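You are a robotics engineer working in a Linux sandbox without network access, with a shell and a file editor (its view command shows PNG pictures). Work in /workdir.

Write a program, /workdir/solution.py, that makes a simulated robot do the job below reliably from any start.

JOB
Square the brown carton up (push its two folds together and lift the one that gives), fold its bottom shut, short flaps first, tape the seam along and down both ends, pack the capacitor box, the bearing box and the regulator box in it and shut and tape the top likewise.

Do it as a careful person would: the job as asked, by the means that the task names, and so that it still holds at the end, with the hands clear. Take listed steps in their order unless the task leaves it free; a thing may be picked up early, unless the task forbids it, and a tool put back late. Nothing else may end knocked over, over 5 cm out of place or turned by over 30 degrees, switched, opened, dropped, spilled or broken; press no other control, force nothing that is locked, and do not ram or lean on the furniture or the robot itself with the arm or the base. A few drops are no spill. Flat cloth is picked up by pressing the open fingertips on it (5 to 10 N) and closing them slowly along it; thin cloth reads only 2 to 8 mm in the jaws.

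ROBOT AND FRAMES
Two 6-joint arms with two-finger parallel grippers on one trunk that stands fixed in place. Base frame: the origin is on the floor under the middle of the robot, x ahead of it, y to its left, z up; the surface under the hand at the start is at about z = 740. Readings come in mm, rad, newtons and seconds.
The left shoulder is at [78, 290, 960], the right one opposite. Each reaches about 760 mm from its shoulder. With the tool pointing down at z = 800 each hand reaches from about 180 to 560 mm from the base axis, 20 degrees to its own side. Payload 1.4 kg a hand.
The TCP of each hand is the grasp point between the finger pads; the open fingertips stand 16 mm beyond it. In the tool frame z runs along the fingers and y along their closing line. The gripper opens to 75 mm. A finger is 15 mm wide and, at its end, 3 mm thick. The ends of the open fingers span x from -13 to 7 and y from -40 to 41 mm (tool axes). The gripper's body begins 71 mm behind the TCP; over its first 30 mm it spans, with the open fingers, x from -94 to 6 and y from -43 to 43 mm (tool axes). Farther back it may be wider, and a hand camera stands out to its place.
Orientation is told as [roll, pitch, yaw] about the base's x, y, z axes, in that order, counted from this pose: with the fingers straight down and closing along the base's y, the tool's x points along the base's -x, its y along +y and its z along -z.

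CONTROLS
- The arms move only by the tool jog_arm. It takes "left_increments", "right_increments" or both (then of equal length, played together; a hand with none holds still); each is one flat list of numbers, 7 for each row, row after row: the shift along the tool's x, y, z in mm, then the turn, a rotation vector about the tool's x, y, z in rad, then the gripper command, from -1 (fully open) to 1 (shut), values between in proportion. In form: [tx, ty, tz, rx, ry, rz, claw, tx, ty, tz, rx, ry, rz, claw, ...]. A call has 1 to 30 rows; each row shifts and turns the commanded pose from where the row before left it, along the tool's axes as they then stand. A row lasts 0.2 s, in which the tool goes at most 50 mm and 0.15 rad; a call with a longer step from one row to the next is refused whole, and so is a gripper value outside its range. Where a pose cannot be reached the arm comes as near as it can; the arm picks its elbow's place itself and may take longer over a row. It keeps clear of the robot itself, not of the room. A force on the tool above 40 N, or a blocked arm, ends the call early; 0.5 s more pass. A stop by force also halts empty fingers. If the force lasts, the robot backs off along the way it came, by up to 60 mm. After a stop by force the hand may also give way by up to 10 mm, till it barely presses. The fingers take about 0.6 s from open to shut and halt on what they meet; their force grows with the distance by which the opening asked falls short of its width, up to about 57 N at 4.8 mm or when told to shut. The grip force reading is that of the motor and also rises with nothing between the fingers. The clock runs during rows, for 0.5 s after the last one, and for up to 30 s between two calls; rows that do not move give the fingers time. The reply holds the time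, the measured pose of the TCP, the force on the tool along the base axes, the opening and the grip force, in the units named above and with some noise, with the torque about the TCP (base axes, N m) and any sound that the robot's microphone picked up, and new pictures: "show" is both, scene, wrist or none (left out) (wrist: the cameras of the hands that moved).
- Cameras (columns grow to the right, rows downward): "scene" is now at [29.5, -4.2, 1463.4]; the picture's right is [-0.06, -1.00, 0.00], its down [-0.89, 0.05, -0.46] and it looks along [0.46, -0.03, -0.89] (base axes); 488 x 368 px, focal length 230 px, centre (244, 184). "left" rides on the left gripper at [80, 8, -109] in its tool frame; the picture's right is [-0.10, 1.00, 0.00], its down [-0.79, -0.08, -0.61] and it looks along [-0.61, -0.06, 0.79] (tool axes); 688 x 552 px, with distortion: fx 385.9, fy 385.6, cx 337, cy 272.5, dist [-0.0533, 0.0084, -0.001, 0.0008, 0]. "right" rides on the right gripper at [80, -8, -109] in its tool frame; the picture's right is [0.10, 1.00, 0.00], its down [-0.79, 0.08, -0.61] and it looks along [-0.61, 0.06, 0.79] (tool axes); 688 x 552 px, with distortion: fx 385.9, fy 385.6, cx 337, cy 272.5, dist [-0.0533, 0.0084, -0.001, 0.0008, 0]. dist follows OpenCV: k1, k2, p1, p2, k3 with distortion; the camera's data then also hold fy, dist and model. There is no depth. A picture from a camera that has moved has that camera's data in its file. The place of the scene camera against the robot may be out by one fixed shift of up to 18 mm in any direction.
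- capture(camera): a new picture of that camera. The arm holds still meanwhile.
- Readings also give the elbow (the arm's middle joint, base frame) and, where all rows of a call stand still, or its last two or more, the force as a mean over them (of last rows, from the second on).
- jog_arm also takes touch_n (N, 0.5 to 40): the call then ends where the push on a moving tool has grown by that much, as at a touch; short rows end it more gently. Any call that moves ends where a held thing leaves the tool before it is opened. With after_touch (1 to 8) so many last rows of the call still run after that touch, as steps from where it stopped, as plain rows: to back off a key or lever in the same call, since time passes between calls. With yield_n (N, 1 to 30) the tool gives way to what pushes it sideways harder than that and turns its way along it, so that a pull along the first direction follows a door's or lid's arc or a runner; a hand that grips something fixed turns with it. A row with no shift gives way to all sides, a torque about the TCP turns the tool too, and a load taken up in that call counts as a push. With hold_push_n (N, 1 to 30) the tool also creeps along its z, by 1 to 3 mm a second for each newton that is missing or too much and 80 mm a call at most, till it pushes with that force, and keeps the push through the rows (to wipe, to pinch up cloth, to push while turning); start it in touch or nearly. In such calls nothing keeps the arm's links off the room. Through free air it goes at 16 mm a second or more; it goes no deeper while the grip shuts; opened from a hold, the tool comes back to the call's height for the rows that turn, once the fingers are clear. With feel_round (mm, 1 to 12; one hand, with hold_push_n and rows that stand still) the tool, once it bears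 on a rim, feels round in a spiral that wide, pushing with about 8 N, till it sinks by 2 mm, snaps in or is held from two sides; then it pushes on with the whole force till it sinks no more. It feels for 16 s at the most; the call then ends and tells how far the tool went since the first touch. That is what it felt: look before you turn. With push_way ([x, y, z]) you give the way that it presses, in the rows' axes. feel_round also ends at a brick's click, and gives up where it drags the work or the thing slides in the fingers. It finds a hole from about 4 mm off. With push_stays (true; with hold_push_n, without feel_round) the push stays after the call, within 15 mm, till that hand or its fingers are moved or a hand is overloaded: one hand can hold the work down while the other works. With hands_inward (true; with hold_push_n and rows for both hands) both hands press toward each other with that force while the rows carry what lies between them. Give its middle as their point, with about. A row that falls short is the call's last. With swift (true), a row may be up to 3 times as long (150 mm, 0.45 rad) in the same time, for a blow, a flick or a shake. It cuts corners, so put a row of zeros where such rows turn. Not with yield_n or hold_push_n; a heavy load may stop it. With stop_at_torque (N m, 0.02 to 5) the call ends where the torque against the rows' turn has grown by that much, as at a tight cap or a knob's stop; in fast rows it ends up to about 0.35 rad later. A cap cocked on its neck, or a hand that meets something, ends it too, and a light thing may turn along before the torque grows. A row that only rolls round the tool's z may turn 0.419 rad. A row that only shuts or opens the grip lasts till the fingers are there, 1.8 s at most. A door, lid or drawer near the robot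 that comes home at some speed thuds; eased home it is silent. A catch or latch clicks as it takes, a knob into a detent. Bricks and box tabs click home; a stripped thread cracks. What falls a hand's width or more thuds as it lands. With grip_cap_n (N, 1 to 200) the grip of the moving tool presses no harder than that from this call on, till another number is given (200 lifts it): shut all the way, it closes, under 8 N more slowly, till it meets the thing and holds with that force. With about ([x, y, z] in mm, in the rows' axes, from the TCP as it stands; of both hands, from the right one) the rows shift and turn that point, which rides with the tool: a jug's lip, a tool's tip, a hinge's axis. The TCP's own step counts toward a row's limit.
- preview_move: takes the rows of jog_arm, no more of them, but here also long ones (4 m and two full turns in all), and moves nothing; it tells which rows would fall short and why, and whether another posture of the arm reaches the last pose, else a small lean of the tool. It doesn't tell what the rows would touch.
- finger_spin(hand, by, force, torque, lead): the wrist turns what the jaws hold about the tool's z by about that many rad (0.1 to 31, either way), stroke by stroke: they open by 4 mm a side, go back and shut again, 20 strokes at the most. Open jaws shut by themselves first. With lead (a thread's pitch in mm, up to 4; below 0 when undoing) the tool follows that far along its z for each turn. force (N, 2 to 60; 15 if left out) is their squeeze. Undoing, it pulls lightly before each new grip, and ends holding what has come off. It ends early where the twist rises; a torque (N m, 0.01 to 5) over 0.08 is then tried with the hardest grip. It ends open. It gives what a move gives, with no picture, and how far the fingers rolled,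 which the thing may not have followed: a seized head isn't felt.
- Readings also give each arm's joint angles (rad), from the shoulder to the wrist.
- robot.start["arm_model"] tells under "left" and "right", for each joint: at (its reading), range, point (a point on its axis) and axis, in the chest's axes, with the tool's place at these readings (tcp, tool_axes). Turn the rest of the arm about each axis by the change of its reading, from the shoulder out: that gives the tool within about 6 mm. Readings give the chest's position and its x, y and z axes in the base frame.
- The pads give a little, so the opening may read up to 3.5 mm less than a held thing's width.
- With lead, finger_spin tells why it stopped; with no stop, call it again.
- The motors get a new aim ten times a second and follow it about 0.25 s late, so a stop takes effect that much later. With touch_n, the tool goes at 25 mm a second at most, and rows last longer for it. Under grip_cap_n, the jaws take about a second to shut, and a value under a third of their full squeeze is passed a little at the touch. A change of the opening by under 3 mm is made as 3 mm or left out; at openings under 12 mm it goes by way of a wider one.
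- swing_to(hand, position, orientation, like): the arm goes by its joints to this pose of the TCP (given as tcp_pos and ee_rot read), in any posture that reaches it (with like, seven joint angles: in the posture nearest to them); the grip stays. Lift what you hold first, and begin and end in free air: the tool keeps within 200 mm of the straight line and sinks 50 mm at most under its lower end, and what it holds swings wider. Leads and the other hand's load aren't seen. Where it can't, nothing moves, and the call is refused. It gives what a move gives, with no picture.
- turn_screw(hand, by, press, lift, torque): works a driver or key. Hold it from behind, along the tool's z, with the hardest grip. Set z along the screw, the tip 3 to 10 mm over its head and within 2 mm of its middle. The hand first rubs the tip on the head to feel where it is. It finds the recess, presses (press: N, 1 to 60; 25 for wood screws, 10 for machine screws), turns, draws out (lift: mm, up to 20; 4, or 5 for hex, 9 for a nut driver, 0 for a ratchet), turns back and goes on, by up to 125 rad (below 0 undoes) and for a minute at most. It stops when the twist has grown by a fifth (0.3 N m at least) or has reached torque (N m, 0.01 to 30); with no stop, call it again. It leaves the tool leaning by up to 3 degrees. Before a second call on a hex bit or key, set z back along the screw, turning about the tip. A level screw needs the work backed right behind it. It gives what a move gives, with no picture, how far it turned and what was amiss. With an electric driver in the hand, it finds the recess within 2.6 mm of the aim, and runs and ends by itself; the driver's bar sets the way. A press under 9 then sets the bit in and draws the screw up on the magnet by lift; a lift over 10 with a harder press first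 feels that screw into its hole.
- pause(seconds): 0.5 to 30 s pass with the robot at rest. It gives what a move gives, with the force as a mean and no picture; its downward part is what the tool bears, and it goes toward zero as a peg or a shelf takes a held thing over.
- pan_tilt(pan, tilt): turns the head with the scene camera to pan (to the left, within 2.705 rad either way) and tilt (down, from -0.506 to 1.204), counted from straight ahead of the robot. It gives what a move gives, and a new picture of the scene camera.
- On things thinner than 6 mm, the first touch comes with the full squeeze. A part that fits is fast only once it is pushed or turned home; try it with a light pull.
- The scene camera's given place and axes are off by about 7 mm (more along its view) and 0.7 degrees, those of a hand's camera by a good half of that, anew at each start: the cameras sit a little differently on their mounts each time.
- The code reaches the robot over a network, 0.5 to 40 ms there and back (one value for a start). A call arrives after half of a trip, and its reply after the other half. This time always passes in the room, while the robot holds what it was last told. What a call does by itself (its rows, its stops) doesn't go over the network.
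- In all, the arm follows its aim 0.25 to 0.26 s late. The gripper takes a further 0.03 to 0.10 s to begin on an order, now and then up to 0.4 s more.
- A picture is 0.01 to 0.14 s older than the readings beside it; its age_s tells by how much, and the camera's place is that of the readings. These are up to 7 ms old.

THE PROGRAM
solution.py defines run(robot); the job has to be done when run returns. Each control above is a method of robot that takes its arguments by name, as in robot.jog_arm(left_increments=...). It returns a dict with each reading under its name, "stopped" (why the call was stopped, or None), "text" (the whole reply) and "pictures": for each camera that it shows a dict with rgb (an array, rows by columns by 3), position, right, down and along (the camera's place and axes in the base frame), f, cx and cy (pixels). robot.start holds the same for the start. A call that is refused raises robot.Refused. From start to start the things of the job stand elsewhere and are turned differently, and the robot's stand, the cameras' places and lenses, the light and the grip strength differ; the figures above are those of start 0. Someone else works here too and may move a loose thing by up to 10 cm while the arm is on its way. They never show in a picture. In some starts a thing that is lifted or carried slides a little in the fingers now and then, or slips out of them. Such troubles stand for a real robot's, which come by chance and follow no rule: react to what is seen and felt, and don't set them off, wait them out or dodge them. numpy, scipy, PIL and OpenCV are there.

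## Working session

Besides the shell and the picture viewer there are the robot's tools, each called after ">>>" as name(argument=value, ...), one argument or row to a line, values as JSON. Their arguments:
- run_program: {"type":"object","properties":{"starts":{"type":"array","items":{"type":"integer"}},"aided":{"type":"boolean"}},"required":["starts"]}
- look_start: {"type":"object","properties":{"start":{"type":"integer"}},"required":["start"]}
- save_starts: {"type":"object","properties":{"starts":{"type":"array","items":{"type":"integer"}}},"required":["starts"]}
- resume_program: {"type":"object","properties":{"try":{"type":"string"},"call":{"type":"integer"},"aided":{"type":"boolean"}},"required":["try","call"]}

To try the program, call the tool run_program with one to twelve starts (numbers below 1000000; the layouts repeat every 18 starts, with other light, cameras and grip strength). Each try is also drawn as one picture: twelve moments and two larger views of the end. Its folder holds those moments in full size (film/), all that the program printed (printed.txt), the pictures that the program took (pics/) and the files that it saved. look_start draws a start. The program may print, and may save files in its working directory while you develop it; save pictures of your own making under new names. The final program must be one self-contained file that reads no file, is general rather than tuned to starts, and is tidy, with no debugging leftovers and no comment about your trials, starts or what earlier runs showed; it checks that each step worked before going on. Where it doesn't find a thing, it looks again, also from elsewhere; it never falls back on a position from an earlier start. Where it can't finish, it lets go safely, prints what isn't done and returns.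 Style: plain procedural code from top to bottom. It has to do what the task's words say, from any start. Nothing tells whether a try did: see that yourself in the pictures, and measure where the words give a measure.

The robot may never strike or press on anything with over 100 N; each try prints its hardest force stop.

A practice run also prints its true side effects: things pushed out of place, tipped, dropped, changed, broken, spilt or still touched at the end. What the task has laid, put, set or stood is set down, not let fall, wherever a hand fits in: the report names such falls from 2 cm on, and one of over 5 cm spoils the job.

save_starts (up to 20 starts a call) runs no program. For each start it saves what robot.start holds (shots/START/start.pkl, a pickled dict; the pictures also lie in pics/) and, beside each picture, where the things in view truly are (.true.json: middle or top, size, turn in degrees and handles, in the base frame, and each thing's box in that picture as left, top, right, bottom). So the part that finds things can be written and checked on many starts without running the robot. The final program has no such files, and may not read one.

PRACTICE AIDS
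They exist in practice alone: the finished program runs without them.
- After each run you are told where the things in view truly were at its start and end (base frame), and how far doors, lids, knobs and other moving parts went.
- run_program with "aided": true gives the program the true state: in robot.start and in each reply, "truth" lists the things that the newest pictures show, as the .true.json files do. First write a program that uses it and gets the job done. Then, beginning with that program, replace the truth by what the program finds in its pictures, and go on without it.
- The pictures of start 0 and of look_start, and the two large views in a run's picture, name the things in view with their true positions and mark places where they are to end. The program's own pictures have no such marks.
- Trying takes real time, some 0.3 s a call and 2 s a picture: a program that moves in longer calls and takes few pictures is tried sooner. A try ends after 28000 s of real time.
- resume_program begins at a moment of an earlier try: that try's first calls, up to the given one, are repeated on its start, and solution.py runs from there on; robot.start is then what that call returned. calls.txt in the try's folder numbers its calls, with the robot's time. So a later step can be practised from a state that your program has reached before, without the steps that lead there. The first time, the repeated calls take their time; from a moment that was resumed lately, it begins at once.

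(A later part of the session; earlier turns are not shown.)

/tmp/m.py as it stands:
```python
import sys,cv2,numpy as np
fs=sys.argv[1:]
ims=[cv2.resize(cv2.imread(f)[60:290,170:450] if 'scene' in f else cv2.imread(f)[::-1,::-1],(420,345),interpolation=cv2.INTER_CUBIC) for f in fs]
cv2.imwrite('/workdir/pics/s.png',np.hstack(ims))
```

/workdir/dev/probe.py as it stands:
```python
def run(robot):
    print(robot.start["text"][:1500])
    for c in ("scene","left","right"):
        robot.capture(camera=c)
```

View /workdir/pics/s.png

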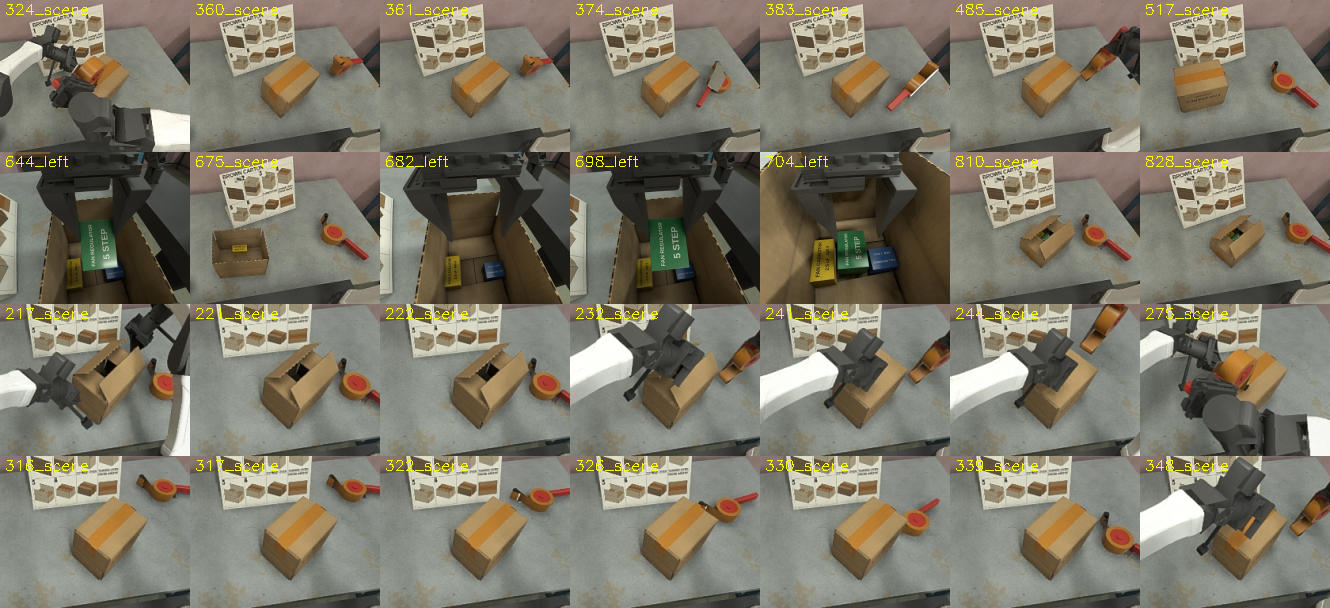

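```bash
cd /workdir; awk '{d=$2-p; p=$2; if($1>=770&&$1<=803) printf "%s +%.1f %s; ", $1,d,substr($4,1,3)}' runs/153_start209/calls.txt; echo; grep -n swing runs/153_start209/calls.txt | tr '\n' ';'; echo; grep swing runs/139_start199/calls.txt | tr '\n' ';'; grep -vE "jog_arm$|capture$|pause$|pan_tilt$|swing_to$" runs/153_start209/calls.txt | head -5; grep -h "stopped in" runs/09*/log.txt runs/1*/log.txt | grep -v "left the tool" | cut -c1-150 | head
```

```text
770 +0.7 cap; 771 +4.5 jog; 772 +0.0 cap; 773 +2.8 jog; 774 +2.7 jog; 775 +4.4 jog; 776 +0.0 cap; 777 +0.2 cap; 778 +4.2 jog; 779 +0.0 cap; 780 +1.7 jog; 781 +0.7 jog; 782 +1.1 jog; 783 +3.2 jog; 784 +0.7 jog; 785 +1.2 jog; 786 +0.9 jog; 787 +1.1 jog; 788 +2.5 jog; 789 +0.7 swi; 790 +0.9 jog; 791 +0.9 jog; 792 +1.4 jog; 793 +0.9 jog; 794 +0.7 swi; 795 +0.0 cap; 796 +0.9 jog; 797 +0.0 cap; 798 +4.3 jog; 799 +0.0 cap; 800 +1.9 jog; 801 +1.2 jog; 802 +2.9 jog; 803 +0.9 jog; 
190:190 258.4 s swing_to;195:195 262.9 s swing_to;323:323 470.9 s swing_to;328:328 478.8 s swing_to;462:462 680.3 s swing_to;467:467 684.9 s swing_to;789:789 1141.7 s swing_to;794:794 1146.5 s swing_to;
365 529.0 s swing_to;371 534.0 s swing_to;493 718.1 s swing_to;498 722.9 s swing_to;555 809.1 s swing_to;560 816.0 s swing_to;  ## 546 ["stopped in row 1 (right hand): the arm was blocked (arm near the robot's body); the commanded pose is now the measured one"]
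  546 !! a move was stopped (stopped in row 1 (right hand): the arm was blocked (arm near the robot's body); the commanded pose is now the measured on
  ## 199 ['stopped in row 6 (right hand): the force on the tool passed its limit at 40 N (the readings are from after the stop); the commanded pose is
  199 !! a move was stopped (stopped in row 6 (right hand): the force on the tool passed its limit at 40 N (the readings are from after the stop); the
```

```bash
cd /workdir; grep -B6 -A3 "199 !! a move was stopped" runs/09*/log.txt runs/1*/log.txt | cut -c1-210; cp dev/probe.py solution.py
```

```text
runs/122_start124/log.txt-  192 == drops t=288 real=0 | w=2  [ 377. -134.  747.] yaw -88
runs/122_start124/log.txt-    196 draw_ [ 0.4 -0.9  0. ] [433.0, -493.0, 789.0] 127.0 90 
runs/122_start124/log.txt-    196 shift [ 0.4 -0.9  0. ] [433.0, -493.0, 789.0] 127.0 90 
runs/122_start124/log.txt-  ## 199 ['stopped in row 6 (right hand): the force on the tool passed its limit at 40 N (the readings are from after the stop); the commanded pose is now the measured one']
runs/122_start124/log.txt:  199 !! a move was stopped (stopped in row 6 (right hand): the force on the tool passed its limit at 40 N (the readings are from after the stop); the commanded pose is now the measure
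runs/122_start124/log.txt-  213 offset tape gun right [-2.  0. -0.] [ 4.  4. -2.] 0.99 [ 377. -134.]
runs/122_start124/log.txt-  214 at handle [ 2. -2.  7.] [-0. -1.  0.] | w=2  [ 377. -134.  747.] yaw -88
runs/122_start124/log.txt-    219 shift [ 0.4 -0.9  0. ] [402.0, -559.0, 789.0] 21.0 90 
```

>>> resume_program(
  try="153_start209",
  call=783,
)

```text
start 209: the program ran to its end; ended at 1135 s after 3 calls; force stops 1, the hardest at 40 N; side effects: none; picture: runs/154_start209/film.png
truly, at the start (base frame, mm): brown carton middle [340.0, -143.0, 742.0], turned -88.0 degrees; capacitor box middle [232.0, 101.0, 758.0], turned -39.0 degrees; brown carton inside top [296.0, -145.0, 818.0], turned -88.0 degrees; bearing box middle [504.0, 117.0, 754.0], turned 130.0 degrees; regulator box middle [437.0, 233.0, 762.0], turned -48.0 degrees; brown carton left wall middle [339.0, -108.0, 748.0], turned to 2.0 degrees (shut 90.0, open 0.0); brown carton left bottom flap middle [254.0, -112.0, 748.0], turned to 0.0 degrees (shut 90.0, open 0.0); brown carton front bottom flap middle [251.0, -147.0, 742.0], turned to 0.0 degrees (shut 90.0, open 0.0); brown carton left top flap middle [423.0, -105.0, 748.0], turned to 0.0 degrees (shut 90.0, open 0.0); brown carton front top flap middle [429.0, -140.0, 742.0], turned to 0.0 degrees (shut 90.0, open 0.0); brown carton back wall middle [346.0, -293.0, 751.0], turned to 178.0 degrees (shut 90.0, open 0.0); brown carton back bottom flap middle [258.0, -297.0, 751.0], turned to 0.0 degrees (shut 90.0, open 0.0); brown carton back top flap middle [435.0, -289.0, 751.0], turned to 0.0 degrees (shut 90.0, open 0.0); carton leaflet middle [710.0, -177.0, 873.0], turned -77.0 degrees
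truly, at the end (base frame, mm): capacitor box middle [458.0, -224.0, 763.0], turned -58.0 degrees; regulator box middle [419.0, -259.0, 768.0], turned -64.0 degrees; red tape gun middle [392.0, -640.0, 769.0], turned 34.0 degrees; brown carton right top flap middle [448.0, -320.0, 839.0], turned to 90.5 degrees (shut 90.0, open 0.0); brown carton back top flap middle [370.0, -285.0, 871.0], turned to 42.7 degrees (shut 90.0, open 0.0); brown carton back wall middle [348.0, -298.0, 792.0], turned to 92.6 degrees (shut 90.0, open 0.0); brown carton right bottom flap middle [448.0, -320.0, 745.0], turned to 89.7 degrees (shut 90.0, open 0.0); brown carton front top flap middle [452.0, -228.0, 869.0], turned to 46.5 degrees (shut 90.0, open 0.0); brown carton left top flap middle [375.0, -192.0, 836.0], turned to 94.9 degrees (shut 90.0, open 0.0); brown carton left wall middle [354.0, -160.0, 792.0], turned to 87.4 degrees (shut 90.0, open 0.0)
truly, parts that move: brown carton left wall turns from 90 (shut) to 0 (open) degrees: 2 at the start, 2 to 135 on the way, 87.4 at the end; brown carton left bottom flap turns from 90 (shut) to 0 (open) degrees: 0 at the start, 0 to 172 on the way, 89.7 at the end; brown carton front bottom flap turns from 90 (shut) to 0 (open) degrees: 0 at the start, -6.7 to 90.3 on the way, 90 at the end; brown carton left top flap turns from 90 (shut) to 0 (open) degrees: 0 at the start, 0 to 172 on the way, 94.9 at the end; brown carton front top flap turns from 90 (shut) to 0 (open) degrees: 0 at the start, -6.4 to 85 on the way, 46.5 at the end; brown carton back wall turns from 90 (shut) to 0 (open) degrees: 178 at the start, 45 to 178 on the way, 92.6 at the end; brown carton back bottom flap turns from 90 (shut) to 0 (open) degrees: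 0 at the start, -11.5 to 90.3 on the way, 90 at the end; brown carton back top flap turns from 90 (shut) to 0 (open) degrees: 0 at the start, -2.9 to 80.1 on the way, 42.7 at the end
time: 1134.6
left_tcp_pos: [314.6, 388.8, 1011.1]
left_ee_rot: [0.0, -0.281, 0.348]
left_ft_force: [0.7, 0.1, -0.4]
left_ft_torque: [0.0, -0.01, 0.0]
left_finger_gap: 0.0
left_finger_force: 42.0
left_joint angles: [-0.335, -0.094, 0.0, 1.782, 1.175, 1.574, 0.012]
left_elbow: [55.1, 297.9, 1223.2]
right_tcp_pos: [396.2, -562.0, 968.9]
right_ee_rot: [0.525, 0.356, -1.897]
right_ft_force: [-1.9, 1.7, -1.4]
right_ft_torque: [-0.03, 0.07, -0.07]
right_finger_gap: 0.0
right_finger_force: 38.1
right_joint angles: [-0.955, 0.41, 0.0, 1.569, 0.887, 1.002, 1.121]
right_elbow: [133.1, -401.8, 1202.1]
right joints allow a turn about the tool's z of: [0.873, -3.316]
chest position: [0.2, 0.1, 960.0]
chest axes: [[1.0, 0.0, 0.0], [0.0, 1.0, 0.0], [0.0, 0.0, 1.0]]
head pan, tilt: [-0.148, 1.0]
stops so far: 1, the hardest at 40 N
stopped in row 14 (right hand): the held thing left the tool; the commanded pose is now the measured one
```

```bash
cd /workdir; cp dev/final_153.py solution.py; ls runs/154*/pics; python3 /tmp/m.py $(ls runs/154*/pics/*scene.png | tail -1) $(ls runs/154*/pics/*right.png | tail -1) runs/153_start209/pics/812_right.png
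```

```text
843_scene.json
843_scene.png
844_left.json
844_left.png
845_right.json
845_right.png
```

View /workdir/pics/s.png

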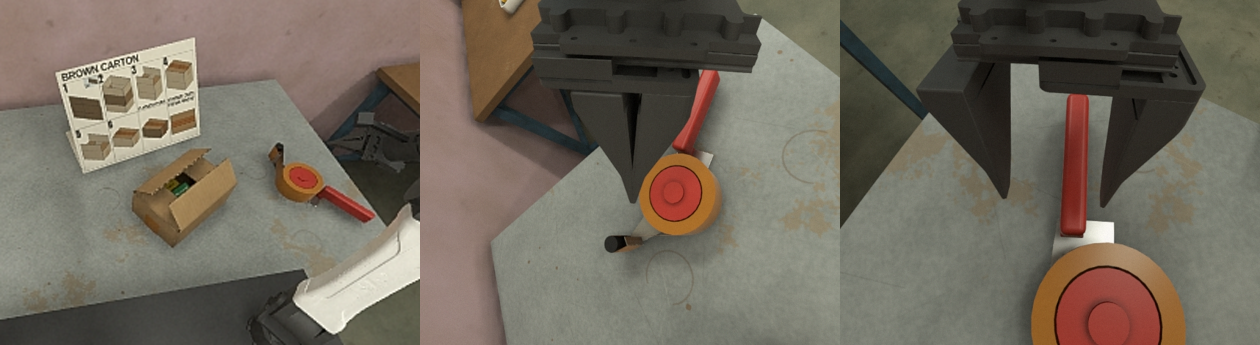

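```bash
cd /workdir; for r in 125 131 132 133 136 139 153; do for d in runs/${r}_start*; do n=$(grep -c swing $d/calls.txt); [ $n -gt 0 ] && echo -n "${d#runs/}:$((n/2)) "; done; done; echo; for a in 178 312 450; do awk -v a=$a '{d=$2-p; p=$2; if($1>=a&&$1<=a+13) printf "%s +%.1f %s; ", $1,d,substr($4,1,3)}' runs/153_start209/calls.txt; echo; done; grep -B1 -h "left the tool" runs/09*/log.txt runs/1*/log.txt | grep -B1 "right hand" | grep -v "^--" | cut -c1-75 | tail -40
```

```text
125_start146:2 125_start147:2 125_start148:1 125_start149:1 125_start155:1 131_start161:3 131_start165:2 131_start166:1 131_start167:1 132_start168:1 132_start169:1 132_start171:2 132_start173:1 133_start174:1 133_start179:2 133_start180:3 133_start181:1 133_start184:2 136_start184:1 136_start191:2 136_start193:2 136_start195:1 139_start199:3 139_start200:1 139_start206:2 153_start208:1 153_start209:4 153_start210:1 153_start211:1 153_start215:2 153_start216:1 153_start217:1 
178 +2.7 jog; 179 +0.0 cap; 180 +4.3 jog; 181 +0.0 cap; 182 +1.8 jog; 183 +0.7 jog; 184 +0.8 jog; 185 +0.7 jog; 186 +0.9 jog; 187 +0.9 jog; 188 +1.1 jog; 189 +3.5 jog; 190 +0.7 swi; 191 +0.9 jog; 
312 +0.9 jog; 313 +1.5 jog; 314 +3.3 jog; 315 +0.8 jog; 316 +2.7 jog; 317 +2.1 jog; 318 +1.1 jog; 319 +1.0 jog; 320 +0.9 jog; 321 +1.1 jog; 322 +3.1 jog; 323 +0.7 swi; 324 +1.1 jog; 325 +0.9 jog; 
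450 +1.5 jog; 451 +3.9 jog; 452 +0.0 cap; 453 +0.2 cap; 454 +6.6 jog; 455 +1.6 jog; 456 +1.4 jog; 457 +0.7 jog; 458 +0.9 jog; 459 +0.9 jog; 460 +1.1 jog; 461 +3.1 jog; 462 +0.7 swi; 463 +0.9 jog; 
  206 gun held [-0. -6.  2.]
  ## 207 ['stopped in row 10 (right hand): the held thing left the tool; th
  335 == lay the tape gun down after the bottom t=518 real=472 | w=87 bb=90
  ## 336 ['stopped in row 30 (right hand): the held thing left the tool; th
  155 gun held [  8.  10. -10.]
  ## 156 ['stopped in row 30 (right hand): the held thing left the tool; th
  562 == lay the tape gun down after the top t=831 real=808 | w=88 tb=90 tf
  ## 563 ['stopped in row 30 (right hand): the held thing left the tool; th
  544 gun held [ 1.  8. -7.]
  ## 545 ['stopped in row 7 (right hand): the held thing left the tool; the
  562 gun held [-0.  8. -5.]
  ## 563 ['stopped in row 7 (right hand): the held thing left the tool; the
  228 roll [-150.   50.   25.    0.    0.] [ 2. -5. -4.]  [ 391. -272.] rol
  ## 230 ['heard: thud', 'stopped in row 5 (right hand): the held thing lef
  297 !! the tape gun is not seen in the hand | w=87 bb=90 bf=90 bl=95 [ 40
  ## 300 ['heard: thud', 'stopped in row 4 (right hand): the held thing lef
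  293 !! the right hand cannot reach [ 462. -529. 1269.] | w=87 bb=53 bf=53
  ## 296 ['heard: thud', 'stopped in row 4 (right hand): the held thing lef
  323 gun held [ 1. -5.  4.]
  ## 325 ['stopped in row 12 (right hand): the held thing left the tool; th
  484 gun held [ 0. -8.  2.]
  ## 485 ['stopped in row 30 (right hand): the held thing left the tool; th
  266 roll [-158.   50.   25.    0.    0.] [ 2. -6. -8.]  [ 426. -248.] rol
  ## 268 ['heard: thud', 'stopped in row 4 (right hand): the held thing lef
  224 gun held [ 5.  8. -7.]
  ## 225 ['stopped in row 6 (right hand): the held thing left the tool; the
  557 == tape the top t=830 real=865 | w=87 tb=42 tf=46 tl=95 tr=91 [ 432. 
  ## 561 ['stopped in row 4 (right hand): the held thing left the tool; the
  185 gun held [ -9. -10.   1.]
  ## 186 ['stopped in row 30 (right hand): the held thing left the tool; th
  631 == lay the tape gun down after the top t=943 real=1023 | w=87 tb=90 t
  ## 634 ['stopped in row 4 (right hand): the held thing left the tool; the
  519 gun held [-3. -6.  4.]
  ## 520 ['stopped in row 7 (right hand): the held thing left the tool; the
  642 !! the tape gun does not sit in the hand as it was taken 41.6 19.8 | 
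  ## 652 ['heard: thud', 'stopped in row 26 (right hand): the held thing le
  144 gun held [ 8.  3. -4.]
  ## 145 ['stopped in row 7 (right hand): the held thing left the tool; the
  223 gun held [10. -1. -4.]
  ## 225 ['heard: thud', 'stopped in row 9 (right hand): the held thing lef
```

```bash
cd /workdir; cp dev/probe.py solution.py
```

```text
(no output)
```

>>> resume_program(
  try="153_start209",
  call=184,
)

```text
start 209: the program ran to its end; ended at 251 s after 3 calls; force stops 1, the hardest at 40 N; side effects: pk gun is still touched; picture: runs/155_start209/film.png
truly, at the start (base frame, mm): brown carton middle [340.0, -143.0, 742.0], turned -88.0 degrees; capacitor box middle [232.0, 101.0, 758.0], turned -39.0 degrees; brown carton inside top [296.0, -145.0, 818.0], turned -88.0 degrees; bearing box middle [504.0, 117.0, 754.0], turned 130.0 degrees; regulator box middle [437.0, 233.0, 762.0], turned -48.0 degrees; brown carton left wall middle [339.0, -108.0, 748.0], turned to 2.0 degrees (shut 90.0, open 0.0); brown carton left bottom flap middle [254.0, -112.0, 748.0], turned to 0.0 degrees (shut 90.0, open 0.0); brown carton front bottom flap middle [251.0, -147.0, 742.0], turned to 0.0 degrees (shut 90.0, open 0.0); brown carton left top flap middle [423.0, -105.0, 748.0], turned to 0.0 degrees (shut 90.0, open 0.0); brown carton front top flap middle [429.0, -140.0, 742.0], turned to 0.0 degrees (shut 90.0, open 0.0); brown carton back wall middle [346.0, -293.0, 751.0], turned to 178.0 degrees (shut 90.0, open 0.0); brown carton back bottom flap middle [258.0, -297.0, 751.0], turned to 0.0 degrees (shut 90.0, open 0.0); brown carton back top flap middle [435.0, -289.0, 751.0], turned to 0.0 degrees (shut 90.0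, open 0.0); carton leaflet middle [710.0, -177.0, 873.0], turned -77.0 degrees
truly, at the end (base frame, mm): brown carton middle [291.0, -16.0, 866.0], turned -93.0 degrees; capacitor box middle [379.0, 326.0, 758.0], turned -32.0 degrees; brown carton inside top [368.0, -20.0, 911.0], turned -93.0 degrees; bearing box middle [273.0, 392.0, 754.0], turned 148.0 degrees; regulator box middle [270.0, 283.0, 762.0], turned -4.0 degrees; red tape gun middle [398.0, -549.0, 769.0], turned 21.0 degrees; brown carton left bottom flap middle [369.0, 51.0, 908.0], turned to 97.1 degrees (shut 90.0, open 0.0); brown carton left top flap middle [373.0, 88.0, 782.0], turned to 1.1 degrees (shut 90.0, open 0.0); brown carton front bottom flap middle [291.0, -16.0, 955.0], turned to -0.6 degrees (shut 90.0, open 0.0); brown carton back bottom flap middle [445.0, -30.0, 955.0], turned to -1.3 degrees (shut 90.0, open 0.0)
truly, parts that move: brown carton left wall turns from 90 (shut) to 0 (open) degrees: 2 at the start, 2 to 135 on the way, 87.4 at the end; brown carton left bottom flap turns from 90 (shut) to 0 (open) degrees: 0 at the start, 0 to 172 on the way, 97.1 at the end; brown carton front bottom flap turns from 90 (shut) to 0 (open) degrees: 0 at the start, -6.7 to 1.3 on the way, -0.6 at the end; brown carton left top flap turns from 90 (shut) to 0 (open) degrees: 0 at the start, 0 to 2.9 on the way, 1.1 at the end; brown carton front top flap turns from 90 (shut) to 0 (open) degrees: 0 at the start, -1.8 to 3.8 on the way, 0.1 at the end; brown carton back wall turns from 90 (shut) to 0 (open) degrees: 178 at the start, 45 to 178 on the way, 92.6 at the end; brown carton back bottom flap turns from 90 (shut) to 0 (open) degrees: 0 at the start, -11.5 to 5.8 on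 the way, -1.3 at the end; brown carton back top flap turns from 90 (shut) to 0 (open) degrees: 0 at the start, -0.4 to 4.2 on the way, 0.8 at the end
time: 250.6
left_tcp_pos: [317.6, 389.8, 1017.4]
left_ee_rot: [0.002, -0.307, 0.332]
left_ft_force: [0.6, 0.2, 0.8]
left_mean force: [1.58, 0.09, 0.69]
left_ft_torque: [-0.03, 0.02, -0.02]
left_finger_gap: 14.4
left_finger_force: 0.1
left_joint angles: [-0.335, -0.103, 0.0, 1.766, 1.171, 1.571, -0.002]
left_elbow: [53.1, 297.9, 1223.1]
right_tcp_pos: [359.8, -573.3, 755.9]
right_ee_rot: [0.01, 0.358, -2.711]
right_ft_force: [0.1, 0.5, 0.8]
right_mean force: [-1.2, -2.25, 6.56]
right_ft_torque: [-0.08, 0.2, 0.02]
right_finger_gap: 25.8
right_finger_force: 0.0
right_joint angles: [-0.983, 0.744, 0.0, 1.885, 0.443, 1.218, 1.742]
right_elbow: [170.2, -464.9, 1154.0]
right joints allow a turn about the tool's z of: [0.175, -4.014]
chest position: [0.2, 0.1, 960.0]
chest axes: [[1.0, 0.0, 0.0], [0.0, 1.0, -0.0001], [0.0, 0.0001, 1.0]]
head pan, tilt: [-0.148, 1.0]
stops so far: 1, the hardest at 40 N
stopped in row 1 (right hand): the force on the tool passed its limit at 40 N (the readings are from after the stop); the commanded pose is now the measured one
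```

```bash
cd /workdir; cp dev/final_153.py solution.py; python3 /tmp/m.py $(ls runs/155*/pics/*scene.png | tail -1) $(ls runs/155*/pics/*right.png | tail -1) runs/153_start209/pics/204_right.png
```

```text
(no output)
```

View /workdir/pics/s.png

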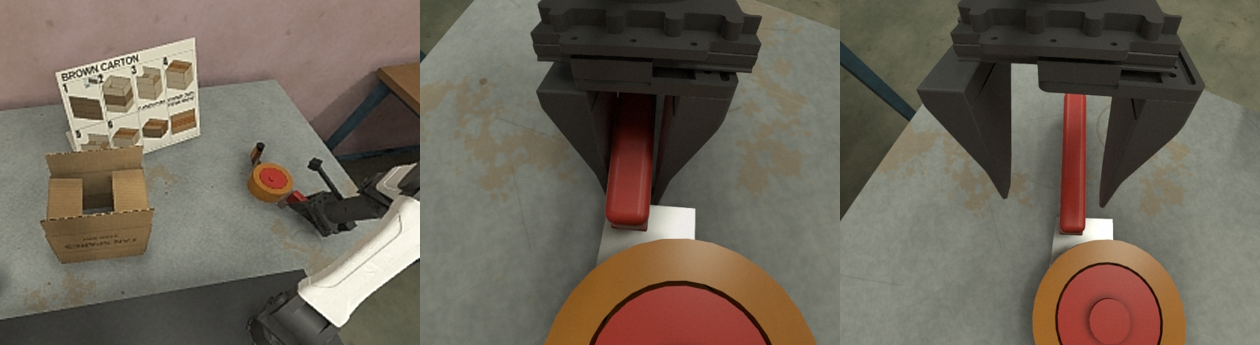

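```bash
cd /workdir; cmp solution.py dev/final_153.py && echo same; grep -nE "note\(|truth|open\(|pickle|imwrite|DEV|start [0-9]" solution.py; grep -n "print(" solution.py
```

```text
same
1803:        print(f"Not everything could be put away: {trouble}.")
1812:            print(f"Stopped because {trouble}. Not done: {'; '.join(name for name, *_ in STEPS[done:])}.")
1815:    print("The carton is packed, shut and taped.")
```

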